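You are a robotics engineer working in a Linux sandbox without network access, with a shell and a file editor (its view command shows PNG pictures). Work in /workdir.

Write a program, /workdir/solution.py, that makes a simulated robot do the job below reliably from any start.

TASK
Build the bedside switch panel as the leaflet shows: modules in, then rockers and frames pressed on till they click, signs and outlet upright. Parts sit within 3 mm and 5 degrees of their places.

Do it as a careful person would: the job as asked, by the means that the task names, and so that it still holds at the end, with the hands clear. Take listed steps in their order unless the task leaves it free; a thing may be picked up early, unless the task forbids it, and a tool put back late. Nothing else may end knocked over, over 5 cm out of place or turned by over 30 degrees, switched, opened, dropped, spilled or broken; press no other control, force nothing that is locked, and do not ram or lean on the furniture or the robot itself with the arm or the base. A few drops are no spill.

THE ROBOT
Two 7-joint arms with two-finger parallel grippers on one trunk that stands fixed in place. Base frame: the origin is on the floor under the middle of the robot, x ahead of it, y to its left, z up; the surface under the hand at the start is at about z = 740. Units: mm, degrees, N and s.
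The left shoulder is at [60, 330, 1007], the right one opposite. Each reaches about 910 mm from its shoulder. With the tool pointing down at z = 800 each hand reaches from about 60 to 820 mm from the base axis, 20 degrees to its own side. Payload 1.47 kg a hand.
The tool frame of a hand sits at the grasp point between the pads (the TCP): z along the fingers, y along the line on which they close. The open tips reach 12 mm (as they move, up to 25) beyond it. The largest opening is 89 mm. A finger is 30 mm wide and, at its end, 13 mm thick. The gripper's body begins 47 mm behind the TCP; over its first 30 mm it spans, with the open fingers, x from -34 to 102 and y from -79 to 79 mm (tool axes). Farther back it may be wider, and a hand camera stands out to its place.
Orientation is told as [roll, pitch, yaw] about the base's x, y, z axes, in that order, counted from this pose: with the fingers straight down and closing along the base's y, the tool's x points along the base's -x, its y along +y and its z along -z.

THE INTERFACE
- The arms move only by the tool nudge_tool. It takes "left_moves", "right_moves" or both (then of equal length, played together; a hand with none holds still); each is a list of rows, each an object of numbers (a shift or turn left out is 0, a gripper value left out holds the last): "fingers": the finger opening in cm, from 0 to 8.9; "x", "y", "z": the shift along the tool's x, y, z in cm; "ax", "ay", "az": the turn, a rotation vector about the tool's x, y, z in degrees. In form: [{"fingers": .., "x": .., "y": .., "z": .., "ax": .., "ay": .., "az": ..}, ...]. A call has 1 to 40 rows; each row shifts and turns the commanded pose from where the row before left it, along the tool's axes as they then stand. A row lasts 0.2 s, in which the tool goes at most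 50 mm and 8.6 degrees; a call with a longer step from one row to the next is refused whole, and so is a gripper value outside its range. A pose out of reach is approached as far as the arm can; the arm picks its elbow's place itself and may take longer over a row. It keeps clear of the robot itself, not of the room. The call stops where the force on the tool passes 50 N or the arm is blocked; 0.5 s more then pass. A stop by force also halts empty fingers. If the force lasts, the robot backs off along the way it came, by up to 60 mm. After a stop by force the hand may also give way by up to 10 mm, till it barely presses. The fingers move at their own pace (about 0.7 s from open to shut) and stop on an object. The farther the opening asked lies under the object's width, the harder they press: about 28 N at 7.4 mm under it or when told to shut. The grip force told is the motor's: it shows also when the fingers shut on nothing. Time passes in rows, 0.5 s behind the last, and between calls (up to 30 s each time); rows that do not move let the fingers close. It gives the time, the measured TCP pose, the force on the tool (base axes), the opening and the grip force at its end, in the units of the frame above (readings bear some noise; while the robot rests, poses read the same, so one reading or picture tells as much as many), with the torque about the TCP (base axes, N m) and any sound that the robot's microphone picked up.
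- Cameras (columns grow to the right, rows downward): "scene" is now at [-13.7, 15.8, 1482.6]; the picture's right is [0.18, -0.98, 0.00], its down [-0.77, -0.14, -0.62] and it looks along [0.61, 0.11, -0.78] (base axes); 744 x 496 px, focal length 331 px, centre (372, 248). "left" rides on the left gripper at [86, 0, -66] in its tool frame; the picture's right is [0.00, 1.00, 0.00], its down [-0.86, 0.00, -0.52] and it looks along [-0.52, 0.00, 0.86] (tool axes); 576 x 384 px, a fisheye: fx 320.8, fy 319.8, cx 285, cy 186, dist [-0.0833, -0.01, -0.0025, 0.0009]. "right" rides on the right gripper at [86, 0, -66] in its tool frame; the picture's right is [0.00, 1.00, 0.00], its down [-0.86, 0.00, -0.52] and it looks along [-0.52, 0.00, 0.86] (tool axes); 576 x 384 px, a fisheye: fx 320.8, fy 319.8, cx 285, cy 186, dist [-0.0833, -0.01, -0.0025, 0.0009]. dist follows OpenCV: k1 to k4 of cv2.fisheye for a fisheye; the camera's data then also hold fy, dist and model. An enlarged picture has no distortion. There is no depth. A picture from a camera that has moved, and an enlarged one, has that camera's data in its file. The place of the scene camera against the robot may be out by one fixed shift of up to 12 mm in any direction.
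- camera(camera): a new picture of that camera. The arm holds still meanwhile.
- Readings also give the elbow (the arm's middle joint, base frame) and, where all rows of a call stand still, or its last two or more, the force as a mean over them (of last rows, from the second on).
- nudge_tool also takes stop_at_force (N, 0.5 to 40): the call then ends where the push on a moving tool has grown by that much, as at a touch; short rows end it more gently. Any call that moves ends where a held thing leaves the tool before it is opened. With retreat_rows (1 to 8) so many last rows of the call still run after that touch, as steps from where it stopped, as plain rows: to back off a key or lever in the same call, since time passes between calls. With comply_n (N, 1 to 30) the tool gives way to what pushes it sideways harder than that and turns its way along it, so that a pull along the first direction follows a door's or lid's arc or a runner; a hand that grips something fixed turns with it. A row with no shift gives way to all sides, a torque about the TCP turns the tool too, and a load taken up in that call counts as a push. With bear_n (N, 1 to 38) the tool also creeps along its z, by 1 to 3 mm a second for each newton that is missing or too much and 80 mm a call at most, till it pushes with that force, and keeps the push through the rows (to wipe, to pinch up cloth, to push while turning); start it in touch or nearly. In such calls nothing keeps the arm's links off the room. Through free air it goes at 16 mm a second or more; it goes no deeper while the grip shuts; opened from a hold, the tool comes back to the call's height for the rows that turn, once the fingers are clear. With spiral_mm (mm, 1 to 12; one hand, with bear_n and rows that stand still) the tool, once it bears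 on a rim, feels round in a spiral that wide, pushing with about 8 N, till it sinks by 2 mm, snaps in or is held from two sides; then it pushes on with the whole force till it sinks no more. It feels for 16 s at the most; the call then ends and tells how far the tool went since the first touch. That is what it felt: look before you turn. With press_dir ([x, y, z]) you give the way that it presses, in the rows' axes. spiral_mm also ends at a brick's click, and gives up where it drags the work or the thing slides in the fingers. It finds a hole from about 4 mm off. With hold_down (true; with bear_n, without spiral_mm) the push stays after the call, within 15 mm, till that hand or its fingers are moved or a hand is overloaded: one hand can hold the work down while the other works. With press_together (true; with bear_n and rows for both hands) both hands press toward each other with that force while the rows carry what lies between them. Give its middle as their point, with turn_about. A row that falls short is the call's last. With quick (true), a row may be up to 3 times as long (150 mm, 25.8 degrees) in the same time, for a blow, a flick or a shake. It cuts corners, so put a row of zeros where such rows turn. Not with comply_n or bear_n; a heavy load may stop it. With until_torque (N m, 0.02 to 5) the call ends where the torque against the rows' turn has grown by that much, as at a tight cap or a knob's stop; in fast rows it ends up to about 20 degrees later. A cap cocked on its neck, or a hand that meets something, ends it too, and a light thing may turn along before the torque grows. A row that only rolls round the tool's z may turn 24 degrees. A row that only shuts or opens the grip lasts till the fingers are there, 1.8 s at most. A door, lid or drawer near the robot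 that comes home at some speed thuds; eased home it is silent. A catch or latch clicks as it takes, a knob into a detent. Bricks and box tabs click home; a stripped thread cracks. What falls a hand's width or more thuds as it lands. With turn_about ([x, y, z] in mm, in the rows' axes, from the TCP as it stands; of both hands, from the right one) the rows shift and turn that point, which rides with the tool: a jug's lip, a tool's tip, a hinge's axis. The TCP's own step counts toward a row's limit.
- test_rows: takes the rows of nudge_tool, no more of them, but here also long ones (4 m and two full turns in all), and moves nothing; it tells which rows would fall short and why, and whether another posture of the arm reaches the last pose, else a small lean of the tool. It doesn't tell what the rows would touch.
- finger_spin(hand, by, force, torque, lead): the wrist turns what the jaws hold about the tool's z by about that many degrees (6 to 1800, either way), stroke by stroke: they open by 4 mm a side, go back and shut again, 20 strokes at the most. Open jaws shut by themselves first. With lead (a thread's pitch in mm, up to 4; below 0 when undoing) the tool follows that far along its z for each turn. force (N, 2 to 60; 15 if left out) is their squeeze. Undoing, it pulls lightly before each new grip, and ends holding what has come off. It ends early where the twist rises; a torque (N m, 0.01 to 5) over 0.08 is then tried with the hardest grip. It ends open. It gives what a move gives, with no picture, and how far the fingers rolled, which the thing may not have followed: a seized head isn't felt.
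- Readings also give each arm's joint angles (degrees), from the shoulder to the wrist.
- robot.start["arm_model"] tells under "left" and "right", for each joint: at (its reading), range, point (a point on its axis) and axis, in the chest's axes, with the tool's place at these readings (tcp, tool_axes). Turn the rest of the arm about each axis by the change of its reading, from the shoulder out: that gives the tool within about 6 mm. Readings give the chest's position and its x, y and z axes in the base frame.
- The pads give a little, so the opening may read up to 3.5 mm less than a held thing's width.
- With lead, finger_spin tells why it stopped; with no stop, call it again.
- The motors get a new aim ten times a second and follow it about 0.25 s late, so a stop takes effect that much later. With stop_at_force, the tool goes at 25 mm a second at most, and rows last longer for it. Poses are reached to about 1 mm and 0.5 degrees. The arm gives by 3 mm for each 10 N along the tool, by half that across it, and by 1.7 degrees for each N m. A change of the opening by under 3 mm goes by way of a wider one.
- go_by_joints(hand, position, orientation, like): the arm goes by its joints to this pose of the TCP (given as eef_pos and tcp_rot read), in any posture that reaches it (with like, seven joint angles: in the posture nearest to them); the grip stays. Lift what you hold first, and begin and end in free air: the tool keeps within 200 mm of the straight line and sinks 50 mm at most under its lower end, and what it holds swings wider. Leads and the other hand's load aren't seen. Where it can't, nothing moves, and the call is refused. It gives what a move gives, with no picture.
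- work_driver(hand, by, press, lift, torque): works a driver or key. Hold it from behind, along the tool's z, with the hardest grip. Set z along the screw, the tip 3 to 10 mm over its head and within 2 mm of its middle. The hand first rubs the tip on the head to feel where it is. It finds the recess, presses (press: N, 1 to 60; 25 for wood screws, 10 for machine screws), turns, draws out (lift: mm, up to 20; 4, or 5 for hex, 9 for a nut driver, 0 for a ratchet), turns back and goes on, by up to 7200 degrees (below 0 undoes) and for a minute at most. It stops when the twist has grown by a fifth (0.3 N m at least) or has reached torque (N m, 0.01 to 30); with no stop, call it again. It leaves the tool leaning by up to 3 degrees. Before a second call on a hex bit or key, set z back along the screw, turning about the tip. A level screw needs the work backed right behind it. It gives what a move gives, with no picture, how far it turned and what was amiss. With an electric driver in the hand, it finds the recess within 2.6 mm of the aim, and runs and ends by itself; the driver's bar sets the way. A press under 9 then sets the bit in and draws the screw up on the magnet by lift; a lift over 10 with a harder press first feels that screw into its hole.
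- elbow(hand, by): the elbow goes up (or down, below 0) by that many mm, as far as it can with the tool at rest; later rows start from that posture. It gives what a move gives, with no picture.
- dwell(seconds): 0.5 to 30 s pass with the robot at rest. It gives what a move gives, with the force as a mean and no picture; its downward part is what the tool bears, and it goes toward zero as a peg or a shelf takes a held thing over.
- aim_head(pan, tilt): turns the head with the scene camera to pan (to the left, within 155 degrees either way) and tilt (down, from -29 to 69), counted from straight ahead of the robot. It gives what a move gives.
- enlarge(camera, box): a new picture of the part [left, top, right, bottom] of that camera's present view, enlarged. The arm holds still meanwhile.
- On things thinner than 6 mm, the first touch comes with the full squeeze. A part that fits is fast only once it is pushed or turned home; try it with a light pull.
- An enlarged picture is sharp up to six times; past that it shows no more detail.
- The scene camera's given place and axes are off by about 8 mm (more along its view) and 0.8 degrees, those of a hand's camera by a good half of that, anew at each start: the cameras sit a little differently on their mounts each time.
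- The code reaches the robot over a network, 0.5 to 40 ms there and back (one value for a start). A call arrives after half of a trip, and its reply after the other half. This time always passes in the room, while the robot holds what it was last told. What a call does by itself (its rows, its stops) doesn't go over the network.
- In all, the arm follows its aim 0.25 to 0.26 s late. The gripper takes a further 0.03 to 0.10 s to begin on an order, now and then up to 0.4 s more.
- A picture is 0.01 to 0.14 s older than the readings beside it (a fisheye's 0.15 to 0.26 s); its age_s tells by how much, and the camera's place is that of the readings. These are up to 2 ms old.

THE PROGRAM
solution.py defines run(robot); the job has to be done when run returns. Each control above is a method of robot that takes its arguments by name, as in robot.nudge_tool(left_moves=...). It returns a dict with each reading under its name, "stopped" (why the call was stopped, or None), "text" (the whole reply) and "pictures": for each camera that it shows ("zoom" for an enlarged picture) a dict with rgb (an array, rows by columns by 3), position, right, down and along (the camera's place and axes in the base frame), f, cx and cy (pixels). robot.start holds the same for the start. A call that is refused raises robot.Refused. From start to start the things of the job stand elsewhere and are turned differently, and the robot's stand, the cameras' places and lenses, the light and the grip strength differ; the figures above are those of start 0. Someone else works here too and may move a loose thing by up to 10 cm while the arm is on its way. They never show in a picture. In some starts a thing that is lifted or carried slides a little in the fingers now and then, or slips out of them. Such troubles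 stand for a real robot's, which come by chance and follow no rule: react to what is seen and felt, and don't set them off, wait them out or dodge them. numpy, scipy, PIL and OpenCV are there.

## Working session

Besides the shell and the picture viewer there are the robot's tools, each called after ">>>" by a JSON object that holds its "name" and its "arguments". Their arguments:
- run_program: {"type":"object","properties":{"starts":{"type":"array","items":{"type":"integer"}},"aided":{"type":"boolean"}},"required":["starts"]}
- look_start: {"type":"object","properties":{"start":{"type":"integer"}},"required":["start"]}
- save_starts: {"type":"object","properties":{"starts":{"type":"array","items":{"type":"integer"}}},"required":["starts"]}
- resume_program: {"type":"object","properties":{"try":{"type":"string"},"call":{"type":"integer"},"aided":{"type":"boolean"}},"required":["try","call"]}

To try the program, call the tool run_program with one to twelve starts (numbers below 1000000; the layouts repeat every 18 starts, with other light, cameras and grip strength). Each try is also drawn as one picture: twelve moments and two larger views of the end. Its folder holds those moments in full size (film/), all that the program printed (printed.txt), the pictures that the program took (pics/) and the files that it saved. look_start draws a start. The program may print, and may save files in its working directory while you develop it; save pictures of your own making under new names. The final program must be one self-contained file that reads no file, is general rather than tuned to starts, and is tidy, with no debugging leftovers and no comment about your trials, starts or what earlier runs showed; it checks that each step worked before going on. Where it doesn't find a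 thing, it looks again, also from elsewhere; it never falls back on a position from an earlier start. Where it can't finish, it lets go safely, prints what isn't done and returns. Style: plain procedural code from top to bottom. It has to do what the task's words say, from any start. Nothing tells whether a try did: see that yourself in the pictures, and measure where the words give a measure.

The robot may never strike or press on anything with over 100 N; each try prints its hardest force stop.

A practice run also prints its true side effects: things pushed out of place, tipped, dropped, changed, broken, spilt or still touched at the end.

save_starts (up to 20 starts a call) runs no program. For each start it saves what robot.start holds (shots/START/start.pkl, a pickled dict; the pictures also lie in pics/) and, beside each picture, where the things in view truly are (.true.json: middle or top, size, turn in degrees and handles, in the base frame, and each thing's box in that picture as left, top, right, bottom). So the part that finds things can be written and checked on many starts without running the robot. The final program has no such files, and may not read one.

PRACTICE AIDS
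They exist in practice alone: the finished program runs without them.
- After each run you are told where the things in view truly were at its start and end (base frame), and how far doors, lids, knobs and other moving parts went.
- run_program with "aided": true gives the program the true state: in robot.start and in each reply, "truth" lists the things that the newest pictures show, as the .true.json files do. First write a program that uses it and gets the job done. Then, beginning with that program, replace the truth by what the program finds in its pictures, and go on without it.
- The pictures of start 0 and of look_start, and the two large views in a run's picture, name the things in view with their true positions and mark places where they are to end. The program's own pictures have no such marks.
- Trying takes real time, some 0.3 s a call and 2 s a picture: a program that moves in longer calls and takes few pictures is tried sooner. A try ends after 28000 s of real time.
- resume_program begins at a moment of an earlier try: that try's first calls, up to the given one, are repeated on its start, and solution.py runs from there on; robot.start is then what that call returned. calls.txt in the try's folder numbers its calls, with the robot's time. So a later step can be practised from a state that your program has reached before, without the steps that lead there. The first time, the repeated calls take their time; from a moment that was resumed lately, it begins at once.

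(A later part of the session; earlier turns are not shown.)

```bash
cd /workdir; cat src/03*.py src/04*.py
```

```text
# ---------------------------------------------------------------- pictures

DOWNWARD = np.diag([1.0, -1.0, -1.0])
MAP_SCALE = 1.5


def logarithm(rgb):
    return np.log(rgb.astype(np.float32) + 20)


def view_of(picture):
    """A picture with its pinhole camera. It is kept as logarithms, so that shade only adds a constant."""
    u, _, v = np.linalg.svd(np.array([picture["right"], picture["down"], picture["along"]]).T)
    return Record(image=logarithm(picture["rgb"]), eye=pose(picture["position"], u @ v), f=picture["f"],
                  centre=np.array([picture["cx"], picture["cy"]]) - 0.5, screens=[], white=np.zeros(3))


def project(view, points):
    local = (points - view.eye[:3, 3]) @ view.eye[:3, :3]
    return local[..., :2] / np.maximum(local[..., 2:], 1e-3) * view.f + view.centre


def rays(view, pixels):
    local = np.concatenate([(pixels - view.centre) / view.f, np.ones_like(pixels[..., :1])], -1)
    return local @ view.eye[:3, :3].T


def on_level(view, pixels, level):
    ways = rays(view, np.asarray(pixels, float))
    return view.eye[:3, 3] + ways * (level - view.eye[2, 3]) / ways[..., 2:]


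def lens(view):
    return np.array([[view.f, 0, view.centre[0]], [0, view.f, view.centre[1]], [0, 0, 1]])


def redrawn(view, axes, f, centre, size):
    """The view as another camera at the same place would see it; not a number where it shows nothing."""
    result = Record(**{**vars(view), "eye": pose(view.eye[:3, 3], axes), "f": f, "centre": np.asarray(centre, float)})
    warp = lens(result) @ axes.T @ view.eye[:3, :3] @ np.linalg.inv(lens(view))
    result.image = cv2.warpPerspective(view.image, warp, tuple(int(n) for n in size), borderValue=(np.nan,) * 3)
    return result


def from_above(view, middle, reach, scale=MAP_SCALE):
    """The view redrawn so that the level plane through the middle shows true to scale."""
    offset = (middle - view.eye[:3, 3]) @ DOWNWARD
    half = np.ceil(np.broadcast_to(reach, 2) * scale)
    fineness = view.f / length(offset) / scale
    if fineness > 1.5:
        view = Record(**{**vars(view), "image": cv2.GaussianBlur(view.image, (0, 0), 0.35 * fineness)})
    return redrawn(view, DOWNWARD, scale * offset[2], half - scale * offset[:2], 2 * half + 1)


def stitched(whole, tiles):
    """One sharp view from enlarged tiles, each brought to the exposure of the whole picture."""
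    f = tiles[0].f
    centres = np.array([tile.centre * f / tile.f for tile in tiles])
    centre = centres.max(0)
    size = centre - centres.min(0) + tiles[0].image.shape[1::-1]
    result = redrawn(whole, whole.eye[:3, :3], f, centre, size)
    for tile in tiles:
        image = redrawn(tile, whole.eye[:3, :3], f, centre, size).image
        own, wanted = (np.exp(one[::4, ::4, 1]) - 20 for one in (image, result.image))
        lit = (own > 40) & (own < 245) & (wanted > 0)
        gain = float(np.median(wanted[lit] / own[lit])) if lit.any() else 1.0
        np.copyto(result.image, logarithm((np.exp(image) - 20) * gain), where=np.isfinite(image))
    return result


def sample(image, pixels):
    pixels = pixels.astype(np.float32)
    return cv2.remap(image, pixels[..., 0], pixels[..., 1], cv2.INTER_LINEAR, borderValue=(np.nan,) * 3)


def in_sight(view, thing, at, points):
    """Which of a thing's points neither the thing itself nor one of the view's screens hides."""
    eye = view.eye[:3, 3]
    clear = ~hidden(points, moved(inverse(at), eye), thing.blocks)
    for place, blocks in view.screens:
        clear &= ~hidden(moved(inverse(place) @ at, points), moved(inverse(place), eye), blocks)
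    return clear


def match_edges(view, thing, at, radius):
    """Pairs a thing's edge points with the picture's nearest edges, at most a radius (mm) away.

    Gives the points, the normals of the planes through the camera and those edges, and weights."""
    clear = in_sight(view, thing, at, thing.points)
    points, ways, shares = thing.points[clear], thing.ways[clear], thing.shares[clear]
    if len(points) == 0:
        return points, points, shares
    pixels = project(view, moved(at, points))
    along = project(view, moved(at, points + ways)) - pixels
    scales = view.f / length(moved(at, points) - view.eye[:3, 3])
    along /= length(along)[:, None] + 1e-9
    across = along[:, ::-1] * [1, -1]
    spans = np.maximum(radius * scales, 2.0)
    steps = np.arange(-math.ceil(min(spans.max(), 40)) - 3, math.ceil(min(spans.max(), 40)) + 3.1, 0.5)
    lines = pixels[:, None] + steps[:, None] * across[:, None]
    strides = (along * np.maximum(0.4 * scales, 0.8)[:, None])[:, None]
    profiles = np.mean([sample(view.image, lines + k * strides) for k in (-2, -1, 0, 1, 2)], axis=0)
    slope = np.gradient(np.exp(-0.5 * (np.arange(-5, 6) / 1.6) ** 2) / 4)[None]
    strengths = np.nan_to_num(length(cv2.filter2D(profiles, -1, slope))) * 2
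    peaks = (strengths > np.roll(strengths, 1, 1)) & (strengths >= np.roll(strengths, -1, 1))
    peaks &= (np.abs(steps) <= spans[:, None]) & (strengths > 0.012)
    merits = peaks * np.sqrt(np.minimum(strengths, 0.25)) * np.exp(-(steps / spans[:, None]) ** 2)
    best, rows = merits.argmax(1), np.arange(len(points))
    before, peak, after = (strengths[rows, best + k] for k in (-1, 0, 1))
    offsets = steps[best] + 0.25 * (before - after) / np.minimum(before - 2 * peak + after, -1e-9)
    found = merits[rows, best] > 0
    spots = (pixels + offsets[:, None] * across)[found]
    normals = np.cross(rays(view, spots), rays(view, spots + along[found]))
    return points[found], normals / length(normals)[:, None], (shares * np.minimum(peak / 0.06, 1))[found]


def fit(thing, guess, views, radii, spread, anchor=np.eye(4), level=None):
    """Moves a thing from a guessed pose till its edges lie on those of the views.

    The spread tells how far it may shift and turn along the axes of the anchor, a pose in the thing's
    frame. A level (height, spread) tells where its lowest corner rests."""
    base, state = guess @ anchor, np.zeros(6)
    spread = np.asarray(spread, float)
    at = guess
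    for radius in radii:
        matches = [(view.eye[:3, 3], view.f, *match_edges(view, thing, at, radius)) for view in views]
        for _ in range(3):
            pivot = moved(at, anchor[:3, 3])
            rows, misses = [np.diag(1 / spread)], [state / spread]
            for eye, f, points, normals, weights in matches:
                places = moved(at, points)
                miss = ((places - eye) * normals).sum(1)
                noise = np.maximum(radius / 3, 0.6 * length(places - eye) / f)
                weights = np.sqrt(weights / 8 / (1 + (miss / noise) ** 2) ** 2) / noise
                rows.append(levers(base, places - pivot, normals) * weights[:, None])
                misses.append(miss * weights)
            if level:
                places = moved(at, thing.corners)
                lowest = places[places[:, 2] < places[:, 2].min() + 1.5].mean(0)
                rows.append(levers(base, (lowest - pivot)[None], Z[None]) / level[1])
                misses.append([(places[:, 2].min() - level[0]) / level[1]])
            state -= np.linalg.lstsq(np.concatenate(rows), np.concatenate(misses), rcond=None)[0]
            at = base @ pose(state[:3], turn(state[3:])) @ inverse(anchor)
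    return at


def levers(axes, arms, normals):
    """How fast points leave their planes as a thing shifts along the axes and turns about them."""
    return np.hstack([normals @ axes[:3, :3], np.radians(np.cross(arms, normals) @ axes[:3, :3])])


def agreement(view, thing, at, within):
    """The share of a thing's edges in sight that the picture shows at their place."""
    points, normals, weights = match_edges(view, thing, at, 1.5 * within)
    close = np.abs(((moved(at, points) - view.eye[:3, 3]) * normals).sum(1)) < within
    shown = np.isfinite(sample(view.image, project(view, moved(at, thing.points))[None])[0, :, 0])
    return weights[close].sum() / max(thing.shares[shown & in_sight(view, thing, at, thing.points)].sum(), 40)


# ---------------------------------------------------------------- finding things in pictures

EDGE_WAYS = 8
COLOURS = {"red": (5, 1.0), "orange": (36, 1.2), "yellow": (54, 1.4), "green": (132, 0.68), "blue": (208, 0.95),
           "purple": (276, 0.6)}


def ramp(values, zero, one):
    return np.clip((values - zero) / (one - zero), 0, 1)


def paint_maps(view, close=False):
    """For each paint, how much each pixel looks like it, from 0 to 1.

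    From close by the edges tell enough, and the paints are judged mildly, for the hand's shade and for glare."""
    image = np.nan_to_num(view.image - view.white.astype(np.float32))
    red, green, blue = np.moveaxis(cv2.GaussianBlur(image, (0, 0), 0.8), 2, 0)
    warmth, tint = red - blue, green - (red + blue) / 2
    hue, depth = np.degrees(np.arctan2(1.732 * (green - blue), 2 * red - green - blue)), np.hypot(0.866 * warmth, tint)
    above_ground = green - cv2.blur(green, (31, 31))
    plain = ramp(np.abs(tint), 0.11, 0.05)
    maps = {"grey": plain * ramp(warmth, -0.14, -0.07) * ramp(warmth, 0.12, 0.05),
            "white": plain * ramp(np.abs(warmth), 0.17, 0.08) * ramp(above_ground, -0.5, 0),
            "cream": ramp(above_ground, 0.05, 0.2) * ramp(depth, 0.35, 0.2), "dark": ramp(above_ground, -0.1, -0.4)}
    if close:
        maps["grey"] = maps["white"] = ramp(np.abs(tint), 0.16, 0.08) * ramp(warmth, -0.35, -0.2) * ramp(warmth, 0.5, 0.3)
    glare = 0.8 * ramp(np.nan_to_num(view.image).min(2), 5.35, 5.5)
    for paint, (own_hue, own_depth) in COLOURS.items():
        tolerance = ((24, 9) if close else (14, 7)) if own_hue < 60 else (35, 20)
        enough = ramp(depth, 0.08, 0.25) if close else ramp(depth / own_depth, 0.35, 0.6)
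        maps[paint] = np.maximum(enough * ramp(np.abs(wrapped(hue - own_hue)), *tolerance), glare * close)
    return maps


def evidence(view, close=False):
    """Layers that tell for each pixel how much it speaks for an edge of each way, and for each paint."""
    image = cv2.GaussianBlur(view.image, (0, 0), 0.6)
    known = cv2.erode(np.isfinite(image[..., 0]).astype(np.uint8), np.ones((3, 3)))
    for place, blocks in view.screens:
        known[silhouette(view, place, blocks)] = 0
    dx, dy = (np.nan_to_num(cv2.Sobel(image, -1, k, 1 - k)) / 8 for k in (1, 0))
    crests = cv2.Canny(*(np.int16(d * 4000) for d in (dx, dy)), 20, 40, L2gradient=True) > 0
    xx, yy, xy = (dx * dx).sum(2), (dy * dy).sum(2), (dx * dy).sum(2)
    way = np.arctan2(2 * xy, xx - yy) / (2 * np.pi) * EDGE_WAYS + EDGE_WAYS / 2
    strength = crests * ramp(np.sqrt(xx + yy), 0.008, 0.05)
    lines = [strength * ramp(np.abs((way - k + EDGE_WAYS / 2) % EDGE_WAYS - EDGE_WAYS / 2), 1.4, 0.7)
             for k in range(EDGE_WAYS)]
    clutter = np.minimum(cv2.GaussianBlur(strength, (0, 0), 1.0) * 2.5, 1)
    maps = paint_maps(view, close)
    paints = [2 * maps[paint] - 1 - clutter * (paint in ("grey", "white")) for paint in PAINTS]
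    sharp, soft = ([np.minimum(cv2.GaussianBlur(line, (0, 0), blur) * 2.6 * blur, 1) - 0.4 for line in lines]
                   for blur in (1.1, 2.2))
    sharp, soft = (np.array(layers + paints, np.float32) * known for layers in (sharp, soft))
    return Record(view=view, sharp=sharp, soft=np.ascontiguousarray(soft[:, ::2, ::2]), known=known)


def silhouette(view, at, blocks):
    mask = np.zeros(view.image.shape[:2], np.uint8)
    for one in blocks:
        outline = np.clip(project(view, moved(at, corners(one))), -1e4, 1e4)
        cv2.fillConvexPoly(mask, cv2.convexHull(np.round(outline * 8).astype(np.int32)), 1, shift=3)
    return mask > 0


def probes(view, thing, poses):
    """For each pose: the pixel, the evidence layer and the weight of each of a thing's sample points."""
    axes, places = poses[:, :3, :3], poses[:, None, :3, 3]
    eyes = (view.eye[:3, 3] - places) @ axes
    points = np.concatenate([thing.points, thing.spots])
    pixels = project(view, points @ axes.transpose(0, 2, 1) + places)
    along = project(view, (thing.points + thing.ways) @ axes.transpose(0, 2, 1) + places) - pixels[:, :len(thing.points)]
    ways = np.round(np.arctan2(along[..., 1], along[..., 0]) / np.pi * EDGE_WAYS).astype(int) % EDGE_WAYS
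    layers = np.hstack([ways, np.tile(thing.paints + EDGE_WAYS, (len(poses), 1))])
    sights = eyes / length(eyes)[..., None]
    weights = np.hstack([thing.shares * np.sqrt(1 - (sights[:, 0] @ thing.ways.T) ** 2),
                         0.06 * np.abs(sights[:, 0] @ thing.facings.T)])
    return pixels, layers, weights * ~hidden(points, eyes[:, 0], thing.blocks)


def worth(maps, thing, at):
    """How much the picture speaks for a thing at a pose, and which share that is of the most it could."""
    (pixels,), (layers,), (weights,) = probes(maps.view, thing, at[None])
    columns, rows = np.clip(np.round(pixels).astype(int), 0, np.array(maps.known.shape[::-1]) - 1).T
    total = weights @ maps.sharp[layers, rows, columns]
    most = weights * np.where(layers < EDGE_WAYS, 0.6, 1)
    return total, total / max(most @ maps.known[rows, columns], 0.4 * most.sum())


def sweep(maps, thing, poses, reach):
    """Slides each pose about within reach and gives them at their best places, the best first."""
    steps = round(reach * MAP_SCALE / 2)
    windows = sliding_window_view(maps.soft, (2 * steps + 1,) * 2, (1, 2))
    results = []
    for at, pixels, layers, weights in zip(poses, *probes(maps.view, thing, np.array(poses))):
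        columns, rows = np.round(pixels / 2).astype(int).T - steps
        use = (weights > 0) & (rows >= 0) & (columns >= 0) & (rows < windows.shape[1]) & (columns < windows.shape[2])
        totals = np.tensordot(weights[use].astype(np.float32), windows[layers[use], rows[use], columns[use]], 1)
        row, column = np.unravel_index(totals.argmax(), totals.shape)
        results.append((totals.max(), shifted(at, np.array([column - steps, steps - row, 0]) * 2 / MAP_SCALE)))
    return sorted(results, key=lambda result: -result[0])


def levelled(at, height):
    return pose((at[0, 3], at[1, 3], height), turn(Z * bearing(at[:3, 0])))


def rough_panel(view):
    """Where the panel is in a view: a red plate but for its bays and its label."""
    scale = 0.25
    above = from_above(view, np.array([520, 60, PANEL_TOP]), (520, 720), 4 * scale)
    redness = ramp(np.nan_to_num(above.image[..., 0] - above.image[..., 1]), 0.25, 0.5)
    redness = cv2.resize(redness, None, fx=0.25, fy=0.25, interpolation=cv2.INTER_AREA)
    layers = [(PANEL_BODY, 1), (LABEL, -3)] + [(block(60, 76, 0, 0, x), -1.2) for x in BAYS]
    best = []
    for yaw in range(0, 360, 4):
        pattern = np.zeros((111, 111), np.float32)
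        for one, value in layers:
            outline = (corners(one) @ turn(Z * yaw).T @ DOWNWARD)[:, :2] * scale + 55
            cv2.fillConvexPoly(pattern, cv2.convexHull(np.round(outline * 8).astype(np.int32)), value, shift=3)
        _, score, _, spot = cv2.minMaxLoc(cv2.matchTemplate(redness, pattern, cv2.TM_CCORR))
        best.append((score, yaw, spot))
    score, yaw, spot = max(best)
    return pose(on_level(above, (np.array(spot) + 55.375) * 4, PANEL_TOP), turn(Z * yaw)), score


def find_leaflet(view, mat):
    """The leaflet leans back behind the mat. Gives its pose and how well its outline agrees."""
    guess = mat @ pose((0, 240, -8))
    maps = evidence(from_above(view, guess[:3, 3], (330, 400)))
    poses = [guess @ pose(axes=turn(Z * yaw) @ turn(X * LEAFLET_LEAN)) for yaw in range(-20, 21)]
    found = []
    for _, at in sweep(maps, LEAFLET_FOOT, poses, 100)[:5]:
        for _ in range(2):
            at = fit(LEAFLET, at, [view], (12, 8, 5, 3, 2), (12, 12, 1, 0.5, 0.2, 2), pose(axes=turn(X * -LEAFLET_LEAN)))
        found.append((agreement(view, LEAFLET, at, 2.5), at))
    return max(found, key=lambda one: one[0])[::-1]


def inside(at, body, points, margin=0.0):
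    """Which points lie over a level block that is grown by a margin."""
    local = moved(inverse(at), points)[..., :2]
    return ((local > body[0, :2] - margin) & (local < body[1, :2] + margin)).all(-1)


def ground(job, points, margin=0.0):
    return np.select([inside(job.panel, PANEL_BODY, points, margin), inside(job.mat, MAT_BODY, points, margin)],
                     [PANEL_TOP, MAT_TOP], TABLE_TOP)


def lowest(thing, at):
    return moved(at, thing.corners)[:, 2].min()


def lean(at):
    """How far a thing is from lying square on one of its sides."""
    return math.degrees(math.acos(min(np.abs(at[2, :3]).max(), 1)))


def attitudes(thing, fallen):
    """The ways in which a part may rest: upright, leaning, on a side and, after a fall, any way up."""
    leans = [Y * angle for angle in (-38, -19, 19, 38)] + [X * angle for angle in (-17, 17)]
    tips = {"module": [Z * 0, Y * 87, Y * 72] + leans[1:3] + leans[4:], "outlet": [Z * 0] + leans[1:3] + leans[4:],
            "rocker": [Z * 0, Y * 180, Y * 90, Y * -90] + leans,
            "frame": [Z * 0, X * 10, X * -10, Y * 10, Y * -10]}[thing.family]
    if fallen and thing.family != "frame":
        tips += [Y * 90, Y * -90, X * 90, X * -90, Y * 165, Y * -165, Y * 50, Y * -50, X * 45, X * -45]
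    return [turn(Z * yaw) @ turn(tip) for tip in tips
            for yaw in range(0, 180 if thing.family == "frame" or thing.family == "module" and length(tip) < 20 else 360,
                             6 if thing.family == "frame" else 10)]


def strangeness(job, thing, at, level):
    """A toll on poses in which a part would float, lean on nothing or reach into what it rests on."""
    points = moved(at, np.concatenate([thing.points, thing.corners]))
    middle = moved(at, thing.middle)
    sunk = max((ground(job, points, -3) - points[:, 2]).max() - 2.5, 0)
    floats = ground(job, middle, 4) < level
    free = np.ptp(ground(job, points, 6)) == 0 and level > TABLE_TOP
    return min(0.04 * sunk + 0.3 * floats + ramp(lean(at), 4, 8) * (0.25 if free else 0.04), 0.8)


def bedded(view, thing, at, level):
    """A close fit, made good by what is known: a part that is nearly on the ground, and nearly flat, lies on it."""
    if abs(lowest(thing, at) - level) > 4:
        return at
    flat = angle_between(at[:3, 2], Z) < 6
    start, tip = (levelled(at, at[2, 3]), 0.1) if flat else (at, 10)
    return fit(thing, start, [view], (3, 2, 1.2, 0.8), (8, 8, 8, tip, tip, 10), pose(thing.middle, start[:3, :3].T), (level, 0.3))


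def locate(job, kinds, view, spot, reach, guesses=(), fallen=False):
    """The part of one of these kinds that best explains the view about a spot."""
    sharp = view.f / length(spot - view.eye[:3, 3]) > 2.5
    maps = evidence(from_above(view, spot, reach + 95), sharp)
    radii = (4, 3, 2, 1.2, 0.8) if sharp else (3, 2, 1.5)
    best = Record(worth=-math.inf, quality=0, agreement=0)
    for kind in kinds:
        thing = SHAPES[kind]
        poses = [pose(spot - axes @ thing.middle, axes) for axes in attitudes(thing, fallen)]
        starts = []
        for _, at in sweep(maps, thing, poses, reach)[:60]:
            if len(starts) < 5 + 2 * sharp and not any(alike(at, other, 30, 18) for other in starts):
                starts.append(at)
        for start in [*guesses, *starts]:
            middle, eye = moved(start, thing.middle), view.eye[:3, 3]
            for level in np.unique(ground(job, middle + 35 * (2 * CORNERS - 1))):
                at = shifted(start, (middle - eye) * (level - lowest(thing, start)) / (middle[2] - eye[2]))
                tip = 10 if sharp or lean(at) > 5 or level == TABLE_TOP else 2
                at = fit(thing, at, [view], radii, (8, 8, 8, tip, tip, 10), pose(thing.middle, at[:3, :3].T),
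                         (level, 2.0 if sharp else 0.3))
                total, quality = worth(maps, thing, at)
                total -= abs(total) * strangeness(job, thing, at, level)
                if total > best.worth:
                    best = Record(kind=kind, at=at, level=level, worth=total, quality=quality,
                                  agreement=agreement(view, thing, at, 0.8))
    if sharp and best.agreement > 0.6:
        at = bedded(view, SHAPES[best.kind], best.at, best.level)
        if agreement(view, SHAPES[best.kind], at, 0.8) > best.agreement - 0.08:
            best.at = at
    return best


def blobs(mask, core, ring=None):
    """How well a round patch about each pixel is filled, less how well a ring around it is (radii in mm)."""
    distance = np.hypot(*np.mgrid[-60:61:2, -60:61:2])
    kernel = np.zeros_like(distance)
    for radii, sign in ((core, 1), (ring, -1)):
        if radii:
            patch = (distance >= radii[0]) & (distance <= radii[1])
            kernel += sign * patch / patch.sum()
    return cv2.filter2D(mask, -1, kernel)


def strike_off(kinds, kind):
    """Takes a kind off a list, or else another of its family, since the part may have been mistaken."""
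    like = [one for one in kinds if SHAPES[one].family == SHAPES[kind].family]
    if like:
        kinds.remove(kind if kind in like else like[0])


def survey(job, view, missing, fallen=False):
    """Looks for parts of the missing kinds on the table; the view's screens cover all that is known.

    Gives the parts that it found, and those that it is in doubt about."""
    middle = job.mat[:3, 3] + Z * 10
    above = from_above(view, middle, (330, 590))
    maps = paint_maps(above)
    bright = ramp(np.nan_to_num(above.image[..., 1] - view.white[1], nan=-1), 0.06, 0.17)
    maps["white"] *= bright
    maps["grey"] *= (1 - bright) * ramp(np.nan_to_num(above.image[..., 1] - view.white[1], nan=-2), -1, -0.6)
    crests = cv2.Canny(np.uint8(np.nan_to_num(above.image - 3).clip(0, 2.55) * 100), 20, 50)
    busy = ramp(cv2.blur(crests / np.float32(255), (67, 67)) * MAP_SCALE, 0.03, 0.06)
    small = redrawn(above, DOWNWARD, above.f / 3, (above.centre - 1) / 3, np.array(bright.shape[::-1]) // 3)
    maps = {paint: cv2.resize(one * busy, small.image.shape[1::-1], interpolation=cv2.INTER_AREA) for paint, one in maps.items()}
    rounds = [(["frame"], "white", (33, 43), (0, 22)), (["outlet"], "white", (0, 24), (48, 56))]
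    rounds += [([paint + " rocker"], paint, (0, 10), (32, 40)) for paint in COLOURS]
    rounds += [(["wide module", "narrow module"], "grey", (0, 14), (40, 48))]
    rounds += [([paint + " rocker" for paint in COLOURS], "white", (0, 9), (32, 40))]
    missing, found, doubts = list(missing), [], []
    free = silhouette(small, job.mat, [TABLE_AREA + Z * 10]) & ~silhouette(small, job.leaflet, [LEAFLET_BODY])
    for kinds, paint, core, ring in rounds:
        tried = np.zeros(free.shape, np.uint8)
        failures = 0
        while failures < 5 and set(kinds) & set(missing):
            for place, blocks in view.screens:
                free &= ~silhouette(small, place, blocks)
            promise = blobs(maps[paint] * free, core, ring) * free * (tried == 0)
            _, top, _, pixel = cv2.minMaxLoc(promise)
            if top < 0.08:
                break
            spot = on_level(small, pixel, middle[2])
            part = locate(job, [kind for kind in kinds if kind in missing or "module" in kind], view, spot, 20, (), fallen)
            cv2.circle(tried, pixel, 12, 1, -1)
            TRACE.append((kinds, spot, top, part))  # DEBUG
            phantom = any(kind == part.kind and alike(at, part.at, 20, 360) for kind, at in job.phantoms)
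            enough = 0.27 if part.agreement > 0.78 else 0.34 if face_up(part) else 0.42
            if phantom or part.quality < enough:
                doubts += [] if phantom else [part]
                failures += 1
                continue
            strike_off(missing, part.kind)
            found.append(part)
            view.screens.append((part.at, SHAPES[part.kind].hull))
    return found, doubts


TRACE = []  # DEBUG
```

```bash
cd /workdir; cat src/05*.py src/06*.py
```

```text
# ---------------------------------------------------------------- the arms

SHOULDERS = {"left": np.array([60.0, 330, 1007]), "right": np.array([60.0, -330, 1007])}
SIDES = {"left": 1, "right": -1}
TOOL_DOWN = np.diag([-1.0, 1.0, -1.0])
WIDEST = 89.0
SQUEEZE = 7.5


def fingertip(opening):
    """How far the fingers reach beyond the TCP."""
    return float(np.interp(opening, (0, 20, 35, 50, 62, 75, 89), (24.5, 25.5, 24.8, 23, 20.7, 17.3, 12.3)))


def finger_blocks(narrow, wide):
    """The room that the fingers take at all openings between two."""
    end, middle, stroke = fingertip(narrow), (narrow + wide) / 4, (wide - narrow) / 2
    return np.array([one for side in (-1, 1) for one in (
        block(30, 13 + stroke, end - 42, end, 0, side * (middle + 6.5)),
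        block(40, 26 + stroke, -60, end - 38, 0, side * (middle + 19)))])


def call(job, control, **arguments):
    reply = getattr(job.robot, control)(**arguments)
    job.readings.update(reply)
    job.clicks += "snap" in reply["text"] or "click" in reply["text"]
    return reply


def tool(job, hand):
    """The measured pose of a tool, corrected by what is known of that arm's error."""
    axes = Rotation.from_euler("xyz", job.readings[hand + "_tcp_rot"], degrees=True).as_matrix()
    return job.bias[hand] @ pose(job.readings[hand + "_eef_pos"], axes @ TOOL_DOWN)


def opening_of(job, hand):
    return job.readings[hand + "_opening"]


def posture(hand, at):
    """A tool's tip away from straight down, and its roll: at 0 its camera is on the side away from the shoulder."""
    axis = np.cross(-Z, at[:3, 2])
    tip = axis / (length(axis) + 1e-9) * angle_between(-Z, at[:3, 2])
    return tip, wrapped(bearing(turn(-tip) @ at[:3, 0]) - bearing(at[:3, 3] - SHOULDERS[hand]))


def tool_pose(hand, place, roll, tip=(0, 0, 0)):
    return pose(place, turn(tip) @ turn(Z * (roll + bearing(place - SHOULDERS[hand]) + 180)) @ TOOL_DOWN)


def between(hand, start, end, count):
    """Poses at even steps along a straight line; the wrist turns the way that keeps it off its stops."""
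    (first_tip, first_roll), (last_tip, last_roll) = posture(hand, start), posture(hand, end)
    return [tool_pose(hand, start[:3, 3] + share * (end - start)[:3, 3], first_roll + share * (last_roll - first_roll),
                      first_tip + share * (last_tip - first_tip)) for share in np.linspace(0, 1, count + 1)]


def path(hand, start, end, step):
    """The poses after the start along a straight line, at steps short enough for rows."""
    count = max(1, math.ceil(length((end - start)[:3, 3]) / step))
    while True:
        poses = between(hand, start, end, count)
        largest = max(length(turn_vector(inverse(one) @ other)) for one, other in zip(poses, poses[1:]))
        if largest <= 8.4:
            return poses[1:]
        count = math.ceil(count * largest / 8.3)


def rows_along(poses):
    steps = [inverse(one) @ other for one, other in zip(poses, poses[1:])]
    return [dict(zip(("x", "y", "z", "ax", "ay", "az"), np.r_[step[:3, 3] / 10, turn_vector(step)].tolist()))
            for step in steps]


def glide(job, hand, *targets, step=45.0, opening=None, **options):
    """Takes a tool along straight lines through the targets. Gives the reply of the last call."""
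    poses = [job.aim[hand]]
    for target in targets:
        poses += path(hand, poses[-1], target, step)
    rows = rows_along(poses)
    if opening is not None:
        rows[0]["fingers"] = min(opening, WIDEST) / 10
    for first in range(0, len(rows), 40):
        reply = call(job, "nudge_tool", **{hand + "_moves": rows[first:first + 40]}, **options)
        if reply["stopped"] or "out of reach" in reply["text"]:
            job.aim[hand] = tool(job, hand)
            return reply
    job.aim[hand] = targets[-1]
    return reply


def go_by_joints(job, hand, target, like=None):
    """Goes to a pose in the posture nearest to a given one, else with the elbow up. Gives the reply, or None."""
    own, side = inverse(job.bias[hand]) @ target, SIDES[hand]
    angles = Rotation.from_matrix(own[:3, :3] @ TOOL_DOWN).as_euler("xyz", degrees=True)
    elbow_up = [-side * bearing(target[:3, 3] - SHOULDERS[hand]), 0, 0, 130, 0, 30, side * posture(hand, target)[1]]
    try:
        reply = call(job, "go_by_joints", hand=hand, position=own[:3, 3].tolist(), orientation=angles.tolist(),
                     like=like or elbow_up)
    except job.robot.Refused:
        return None
    job.aim[hand] = tool(job, hand) if reply["stopped"] else target
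    return reply


def swing(job, hand, target):
    """Crosses free air by the joints, in stages short enough to keep near the straight line."""
    start = job.aim[hand]
    count = math.ceil(max(length((target - start)[:3, 3]) / 230, angle_between(start[:3, 2], target[:3, 2]) / 25, 1))
    for stop in between(hand, start, target, count)[1:]:
        if (go_by_joints(job, hand, stop) or glide(job, hand, stop))["stopped"]:
            return


def settle(job, hand, target, within):
    """The last few millimetres to a pose in free air; by its joints the arm gets there more exactly."""
    aim = target
    for _ in range(4):
        if not go_by_joints(job, hand, aim, job.readings[hand + "_joint angles"]):
            glide(job, hand, aim, step=5)
        miss = (tool(job, hand) - target)[:3, 3] * (X + Y)
        if length(miss) < within:
            return
        aim = shifted(aim, -0.8 * np.clip(miss, -1.5, 1.5))


def set_fingers(job, hand, opening):
    call(job, "nudge_tool", **{hand + "_moves": [{"fingers": min(opening, WIDEST) / 10}]})


def bear(job, hand, force, rows=3, **options):
    """Pushes along the fingers with a force."""
    reply = call(job, "nudge_tool", **{hand + "_moves": [{}] * rows}, bear_n=force, **options)
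    job.aim[hand] = tool(job, hand)
    return reply


def rest_pose(hand):
    return pose((200, 620 * SIDES[hand], 1060), turn(Z * -110 * SIDES[hand]) @ TOOL_DOWN)


# ---------------------------------------------------------------- looking

HAND_CAMERA = pose((86, 0, -66), np.array([[0, -0.856, -0.517], [1, 0, 0], [0, -0.517, 0.856]]))
MAT_SHADE = 0.45


def hand_view(job, hand, spot, span=280):
    """An enlarged view from a hand, so many of its camera's pixels wide, as near about a spot as can be."""
    call(job, "dwell", seconds=0.5)
    camera = job.robot.start["pictures"][hand]
    ray = moved(inverse(tool(job, hand) @ HAND_CAMERA), spot)
    angle = math.radians(angle_between(ray, Z))
    radius = camera["f"] * angle * (1 + camera["dist"][0] * angle ** 2)
    middle = ray[:2] / (length(ray[:2]) + 1e-9) * radius + [camera["cx"], camera["cy"]]
    corner = np.clip(middle - span / 2, 0, np.array(camera["rgb"].shape[1::-1]) - span).astype(int)
    view = view_of(call(job, "enlarge", camera=hand, box=np.r_[corner, corner + span].tolist())["pictures"]["zoom"])
    view.eye, view.white = job.bias[hand] @ view.eye @ job.mount[hand], job.white[hand]
    opening = opening_of(job, hand) + 3
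    view.screens = [(tool(job, hand), finger_blocks(opening, opening))]
    return view


def head_view(job):
    """A sharp view of the table, put together from enlarged tiles."""
    whole = view_of(call(job, "camera", camera="scene")["pictures"]["scene"])
    size = np.array(whole.image.shape[1::-1])
    scope = project(whole, np.array([[170, -480, 740], [170, 560, 740], [880, -560, 740], [880, 660, 740], [1000, 0, 1030]]))
    low, high, tile = np.maximum(scope.min(0), 0), np.minimum(scope.max(0), size), size * whole.f / 1300
    lefts, tops = (np.linspace(low[k], high[k] - tile[k], math.ceil((high[k] - low[k]) / tile[k])) for k in (0, 1))
    boxes = [[int(left), int(top), int(left + tile[0]), int(top + tile[1])] for top in tops for left in lefts]
    view = stitched(whole, [view_of(call(job, "enlarge", camera="scene", box=box)["pictures"]["zoom"]) for box in boxes])
    view.eye, view.white = view.eye @ job.mount["scene"], job.white["scene"]
    return view


def rail_colour(view, panel):
    """The colour of the panel's rails, which are a neutral grey."""
    points = np.array([(x + step, y, 0) for x in BAYS for step in range(-30, 31, 10) for y in (-32, 32)])
    points = points[in_sight(view, PANEL, panel, points)]
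    return np.nanmedian(sample(view.image, project(view, moved(panel, points))[None])[0], 0)


def sight_panel(view, guess):
    """The panel's pose in a hand's view, from a guess that may be some centimetres off."""
    maps = evidence(from_above(view, guess[:3, 3], (170, 280)))
    at = sweep(maps, PANEL, [guess @ pose(axes=turn(Z * yaw)) for yaw in np.arange(-6, 6.1, 1.5)], 36)[0][1]
    for radii in ((6, 4, 3, 2), (1.5, 1, 0.7)):
        at = fit(PANEL, at, [view], radii, (6, 6, 10, 1, 1, 3))
    return at


def calibrate(job, hand):
    """Finds from four views of the panel how a hand's camera sits. Gives the panel's pose as that arm reads it."""
    marks = corners(block(120, 90, 0, 0, -60 * SIDES[hand]))[::2]
    guess, sightings, whites = job.panel, [], []
    for roll, tilt in ((90, 0), (0, 35), (0, -12), (-90, 0)):
        spot = moved(guess, marks.mean(0))
        camera = tool_pose(hand, spot, roll) @ pose(axes=turn(Y * tilt)) @ pose((0, 0, -110))
        swing(job, hand, camera)
        view = hand_view(job, hand, spot, 320)
        at = sight_panel(view, guess)
        if agreement(view, PANEL, at, 1.0) > 0.6:
            guess = levelled(at, at[2, 3])
            sightings.append((view.eye, moved(inverse(view.eye) @ at, marks)))
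            whites.append(rail_colour(view, at))
    if len(sightings) < 3:
        return None

    def misses(values):
        mount, panel = pose(values[:3], turn(values[3:6])), guess @ pose(values[6:9], turn(Z * values[9]))
        apart = [moved(eye @ mount, seen) - moved(panel, marks) for eye, seen in sightings]
        return np.r_[np.ravel(apart) / 1.4, values[:3] / 3, values[3:6] / 0.3]

    values = least_squares(misses, np.zeros(10)).x
    job.mount[hand] = job.mount[hand] @ pose(values[:3], turn(values[3:6]))
    job.white[hand] = np.median(whites, 0)
    return guess @ pose(values[6:9], turn(Z * values[9]))


def panel_from_afar(view):
    """The panel's pose in a view of the head, or None."""
    at, score = rough_panel(view)
    for radii in ((8, 6, 4, 3), (2, 1.5, 1)):
        at = fit(PANEL, at, [view], radii, (10, 10, 12, 1, 1, 4))
    return at if score > 500 else None


def find_mat(view, panel):
    guess = panel @ pose((0, 82, MAT_TOP - PANEL_TOP))
    maps = evidence(from_above(view, guess[:3, 3], (330, 560)))
    at = sweep(maps, MAT, [guess @ pose(axes=turn(Z * yaw)) for yaw in np.arange(-12, 12.1, 0.5)], 110)[0][1]
    return fit(MAT, at, [view], (3, 2, 1.5), (4, 4, 0.01, 0.01, 0.01, 1))


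def assembly(job):
    """The panel with what is in it, as a thing to look for; the parts have some play and count for less."""
    pieces = [(PANEL, np.zeros(3), 1)] + [(SHAPES[seat.kind], seat.at[:3, 3], 0.3) for seat in job.done]
    return Record(points=np.concatenate([one.points + place for one, place, _ in pieces]),
                  ways=np.concatenate([one.ways for one, _, _ in pieces]),
                  shares=np.concatenate([one.shares * weight for one, _, weight in pieces]),
                  blocks=np.concatenate([one.blocks + place for one, place, _ in pieces]))


def sight_seat(job, view, seat):
    """A seat's pose by a hand's view of the panel around it, or None if the panel is not there."""
    thing, anchor = assembly(job), pose(seat.at[:3, 3] * X)
    best, most = None, 0.45
    for shift in ((0, 0), (4, 0), (-4, 0), (0, 4), (0, -4)):
        at = fit(thing, job.panel @ pose((*shift, 0)), [view], (4, 3, 2, 1.2, 0.8, 0.5), (4, 4, 2, 0.3, 0.3, 1), anchor)
        share = agreement(view, thing, at, 0.7)
        if share > most:
            best, most = at, share
        if most > 0.7:
            break
    job.note = most  # DEBUG
    if best is None:
        return None
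    place = best @ seat.at
    place = levelled(place, place[2, 3])
    job.panel = levelled(place @ inverse(seat.at), PANEL_TOP)
    return place


def sight_held(view, thing, guess):
    """The pose of a part between the fingers, where it may have slid or lie the other way round; or None."""
    middle = pose(thing.middle)
    maps = evidence(from_above(view, moved(guess, thing.middle), 85), True)
    starts = [guess]
    for spin in (0, 180) if thing.family in ("rocker", "outlet") else (0,):
        poses = [guess @ middle @ pose(axes=turn(Y * tip) @ turn(Z * (spin + skew))) @ inverse(middle)
                 for tip in range(-30, 31, 10) for skew in (-5, 0, 5)]
        starts += [at for _, at in sweep(maps, thing, poses, 14)[:3]]
    best, most = None, 0.25
    for start in starts:
        at = fit(thing, start, [view], (3, 2, 1.2, 0.8, 0.5), (3, 1.5, 2, 1, 3, 2), middle)
        quality = worth(maps, thing, at)[1] - angle_between(at[:3, 2], guess[:3, 2]) / 200
        between_pads = abs(moved(inverse(guess) @ at, thing.middle)[1]) < 3
        if quality > most + 0.02 and between_pads and agreement(view, thing, at, 0.7) > 0.6:
            best, most = at, quality
    view.note = most  # DEBUG
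    return best


def known_things(job, but=None):
    return [(job.panel, [PANEL_BODY])] + seated(job) + [(part.at, SHAPES[part.kind].hull) for part in job.loose if part is not but]


def due_kinds(job):
    return [seat.kind for step in LEAFLET_STEPS for seat in step if not is_done(job, seat)]


def missing_kinds(job):
    kinds, surplus = due_kinds(job), []
    for part in job.loose:
        (kinds.remove if part.kind in kinds else surplus.append)(part.kind)
    for kind in surplus:
        strike_off(kinds, kind)
    return kinds


def is_done(job, seat):
    return any(one is seat for one in job.done)


def look_alikes(job, part):
    """The kinds, of those still to be put in, for which a part may have been taken from afar or from behind."""
    family = SHAPES[part.kind].family
    return [kind for kind in SHAPES if kind in due_kinds(job) and kind != part.kind and SHAPES[kind].family == family]


def face_up(part):
    return part.at[2, 2] > 0.7


def beyond_doubt(found):
    return found.quality > 0.35 and found.agreement > 0.82


def inspect(job, hand, part):
    """Measures a part, and its neighbours, from close by. Gives the best fit for it."""
    spot = moved(part.at, SHAPES[part.kind].middle)
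    view = hand_view(job, hand, spot, 340 if part.fallen else 280)
    fingers = view.screens
    for other in job.loose:
        place = moved(other.at, SHAPES[other.kind].middle)
        pixel = project(view, place)
        if other is not part and not other.sure and length(place - spot) < 100 and 50 < pixel.min() and pixel.max() < 500:
            view.screens = fingers + known_things(job, other)
            found = locate(job, [other.kind], view, place, 10, [other.at])
            if beyond_doubt(found):
                other.at, other.sure = found.at, True
    others, twins = known_things(job, part), look_alikes(job, part)
    its_like = [(at, hull) for at, hull in others if hull is SHAPES[part.kind].hull]
    around = its_like if on_panel(job, part) else others
    tries = [([part.kind] + (twins if face_up(part) else []), 14, False, around),
             ([part.kind] + twins, 14, True, around), ([part.kind], 80, True, others)]
    fits = []
    for kinds, reach, fallen, screens in tries[2:] + [([part.kind], 80, True, its_like)] if part.fallen else tries:
        view.screens = fingers + screens
        fits.append(locate(job, kinds, view, spot, reach, [part.at], fallen))
        if beyond_doubt(fits[-1]):
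            return fits[-1]
    return max(fits, key=lambda found: found.worth)


def loose_part(found):
    return Record(kind=found.kind, at=found.at, sure=False, fallen=False, failures=[])


def take_stock(job, view, fallen):
    """Adds the missing parts that a wide view shows to those that are known. Gives spots worth a closer look."""
    points = moved(job.mat, np.array(list(itertools.product(range(-370, 371, 20), range(-140, 141, 20), [0]))))
    shade = np.nanmedian(np.r_[sample(view.image, project(view, points)[None])[0, :, 1], view.white[1] - MAT_SHADE])
    view.white = view.white + shade + MAT_SHADE - view.white[1]
    view.screens += known_things(job)
    parts, doubts = survey(job, view, missing_kinds(job), fallen)
    job.loose += [loose_part(found) for found in parts]
    families = {SHAPES[kind].family for kind in missing_kinds(job)}
    return [moved(found.at, SHAPES[found.kind].middle) for found in sorted(doubts, key=lambda found: -found.quality)
            if found.quality > 0.15 and SHAPES[found.kind].family in families]
```

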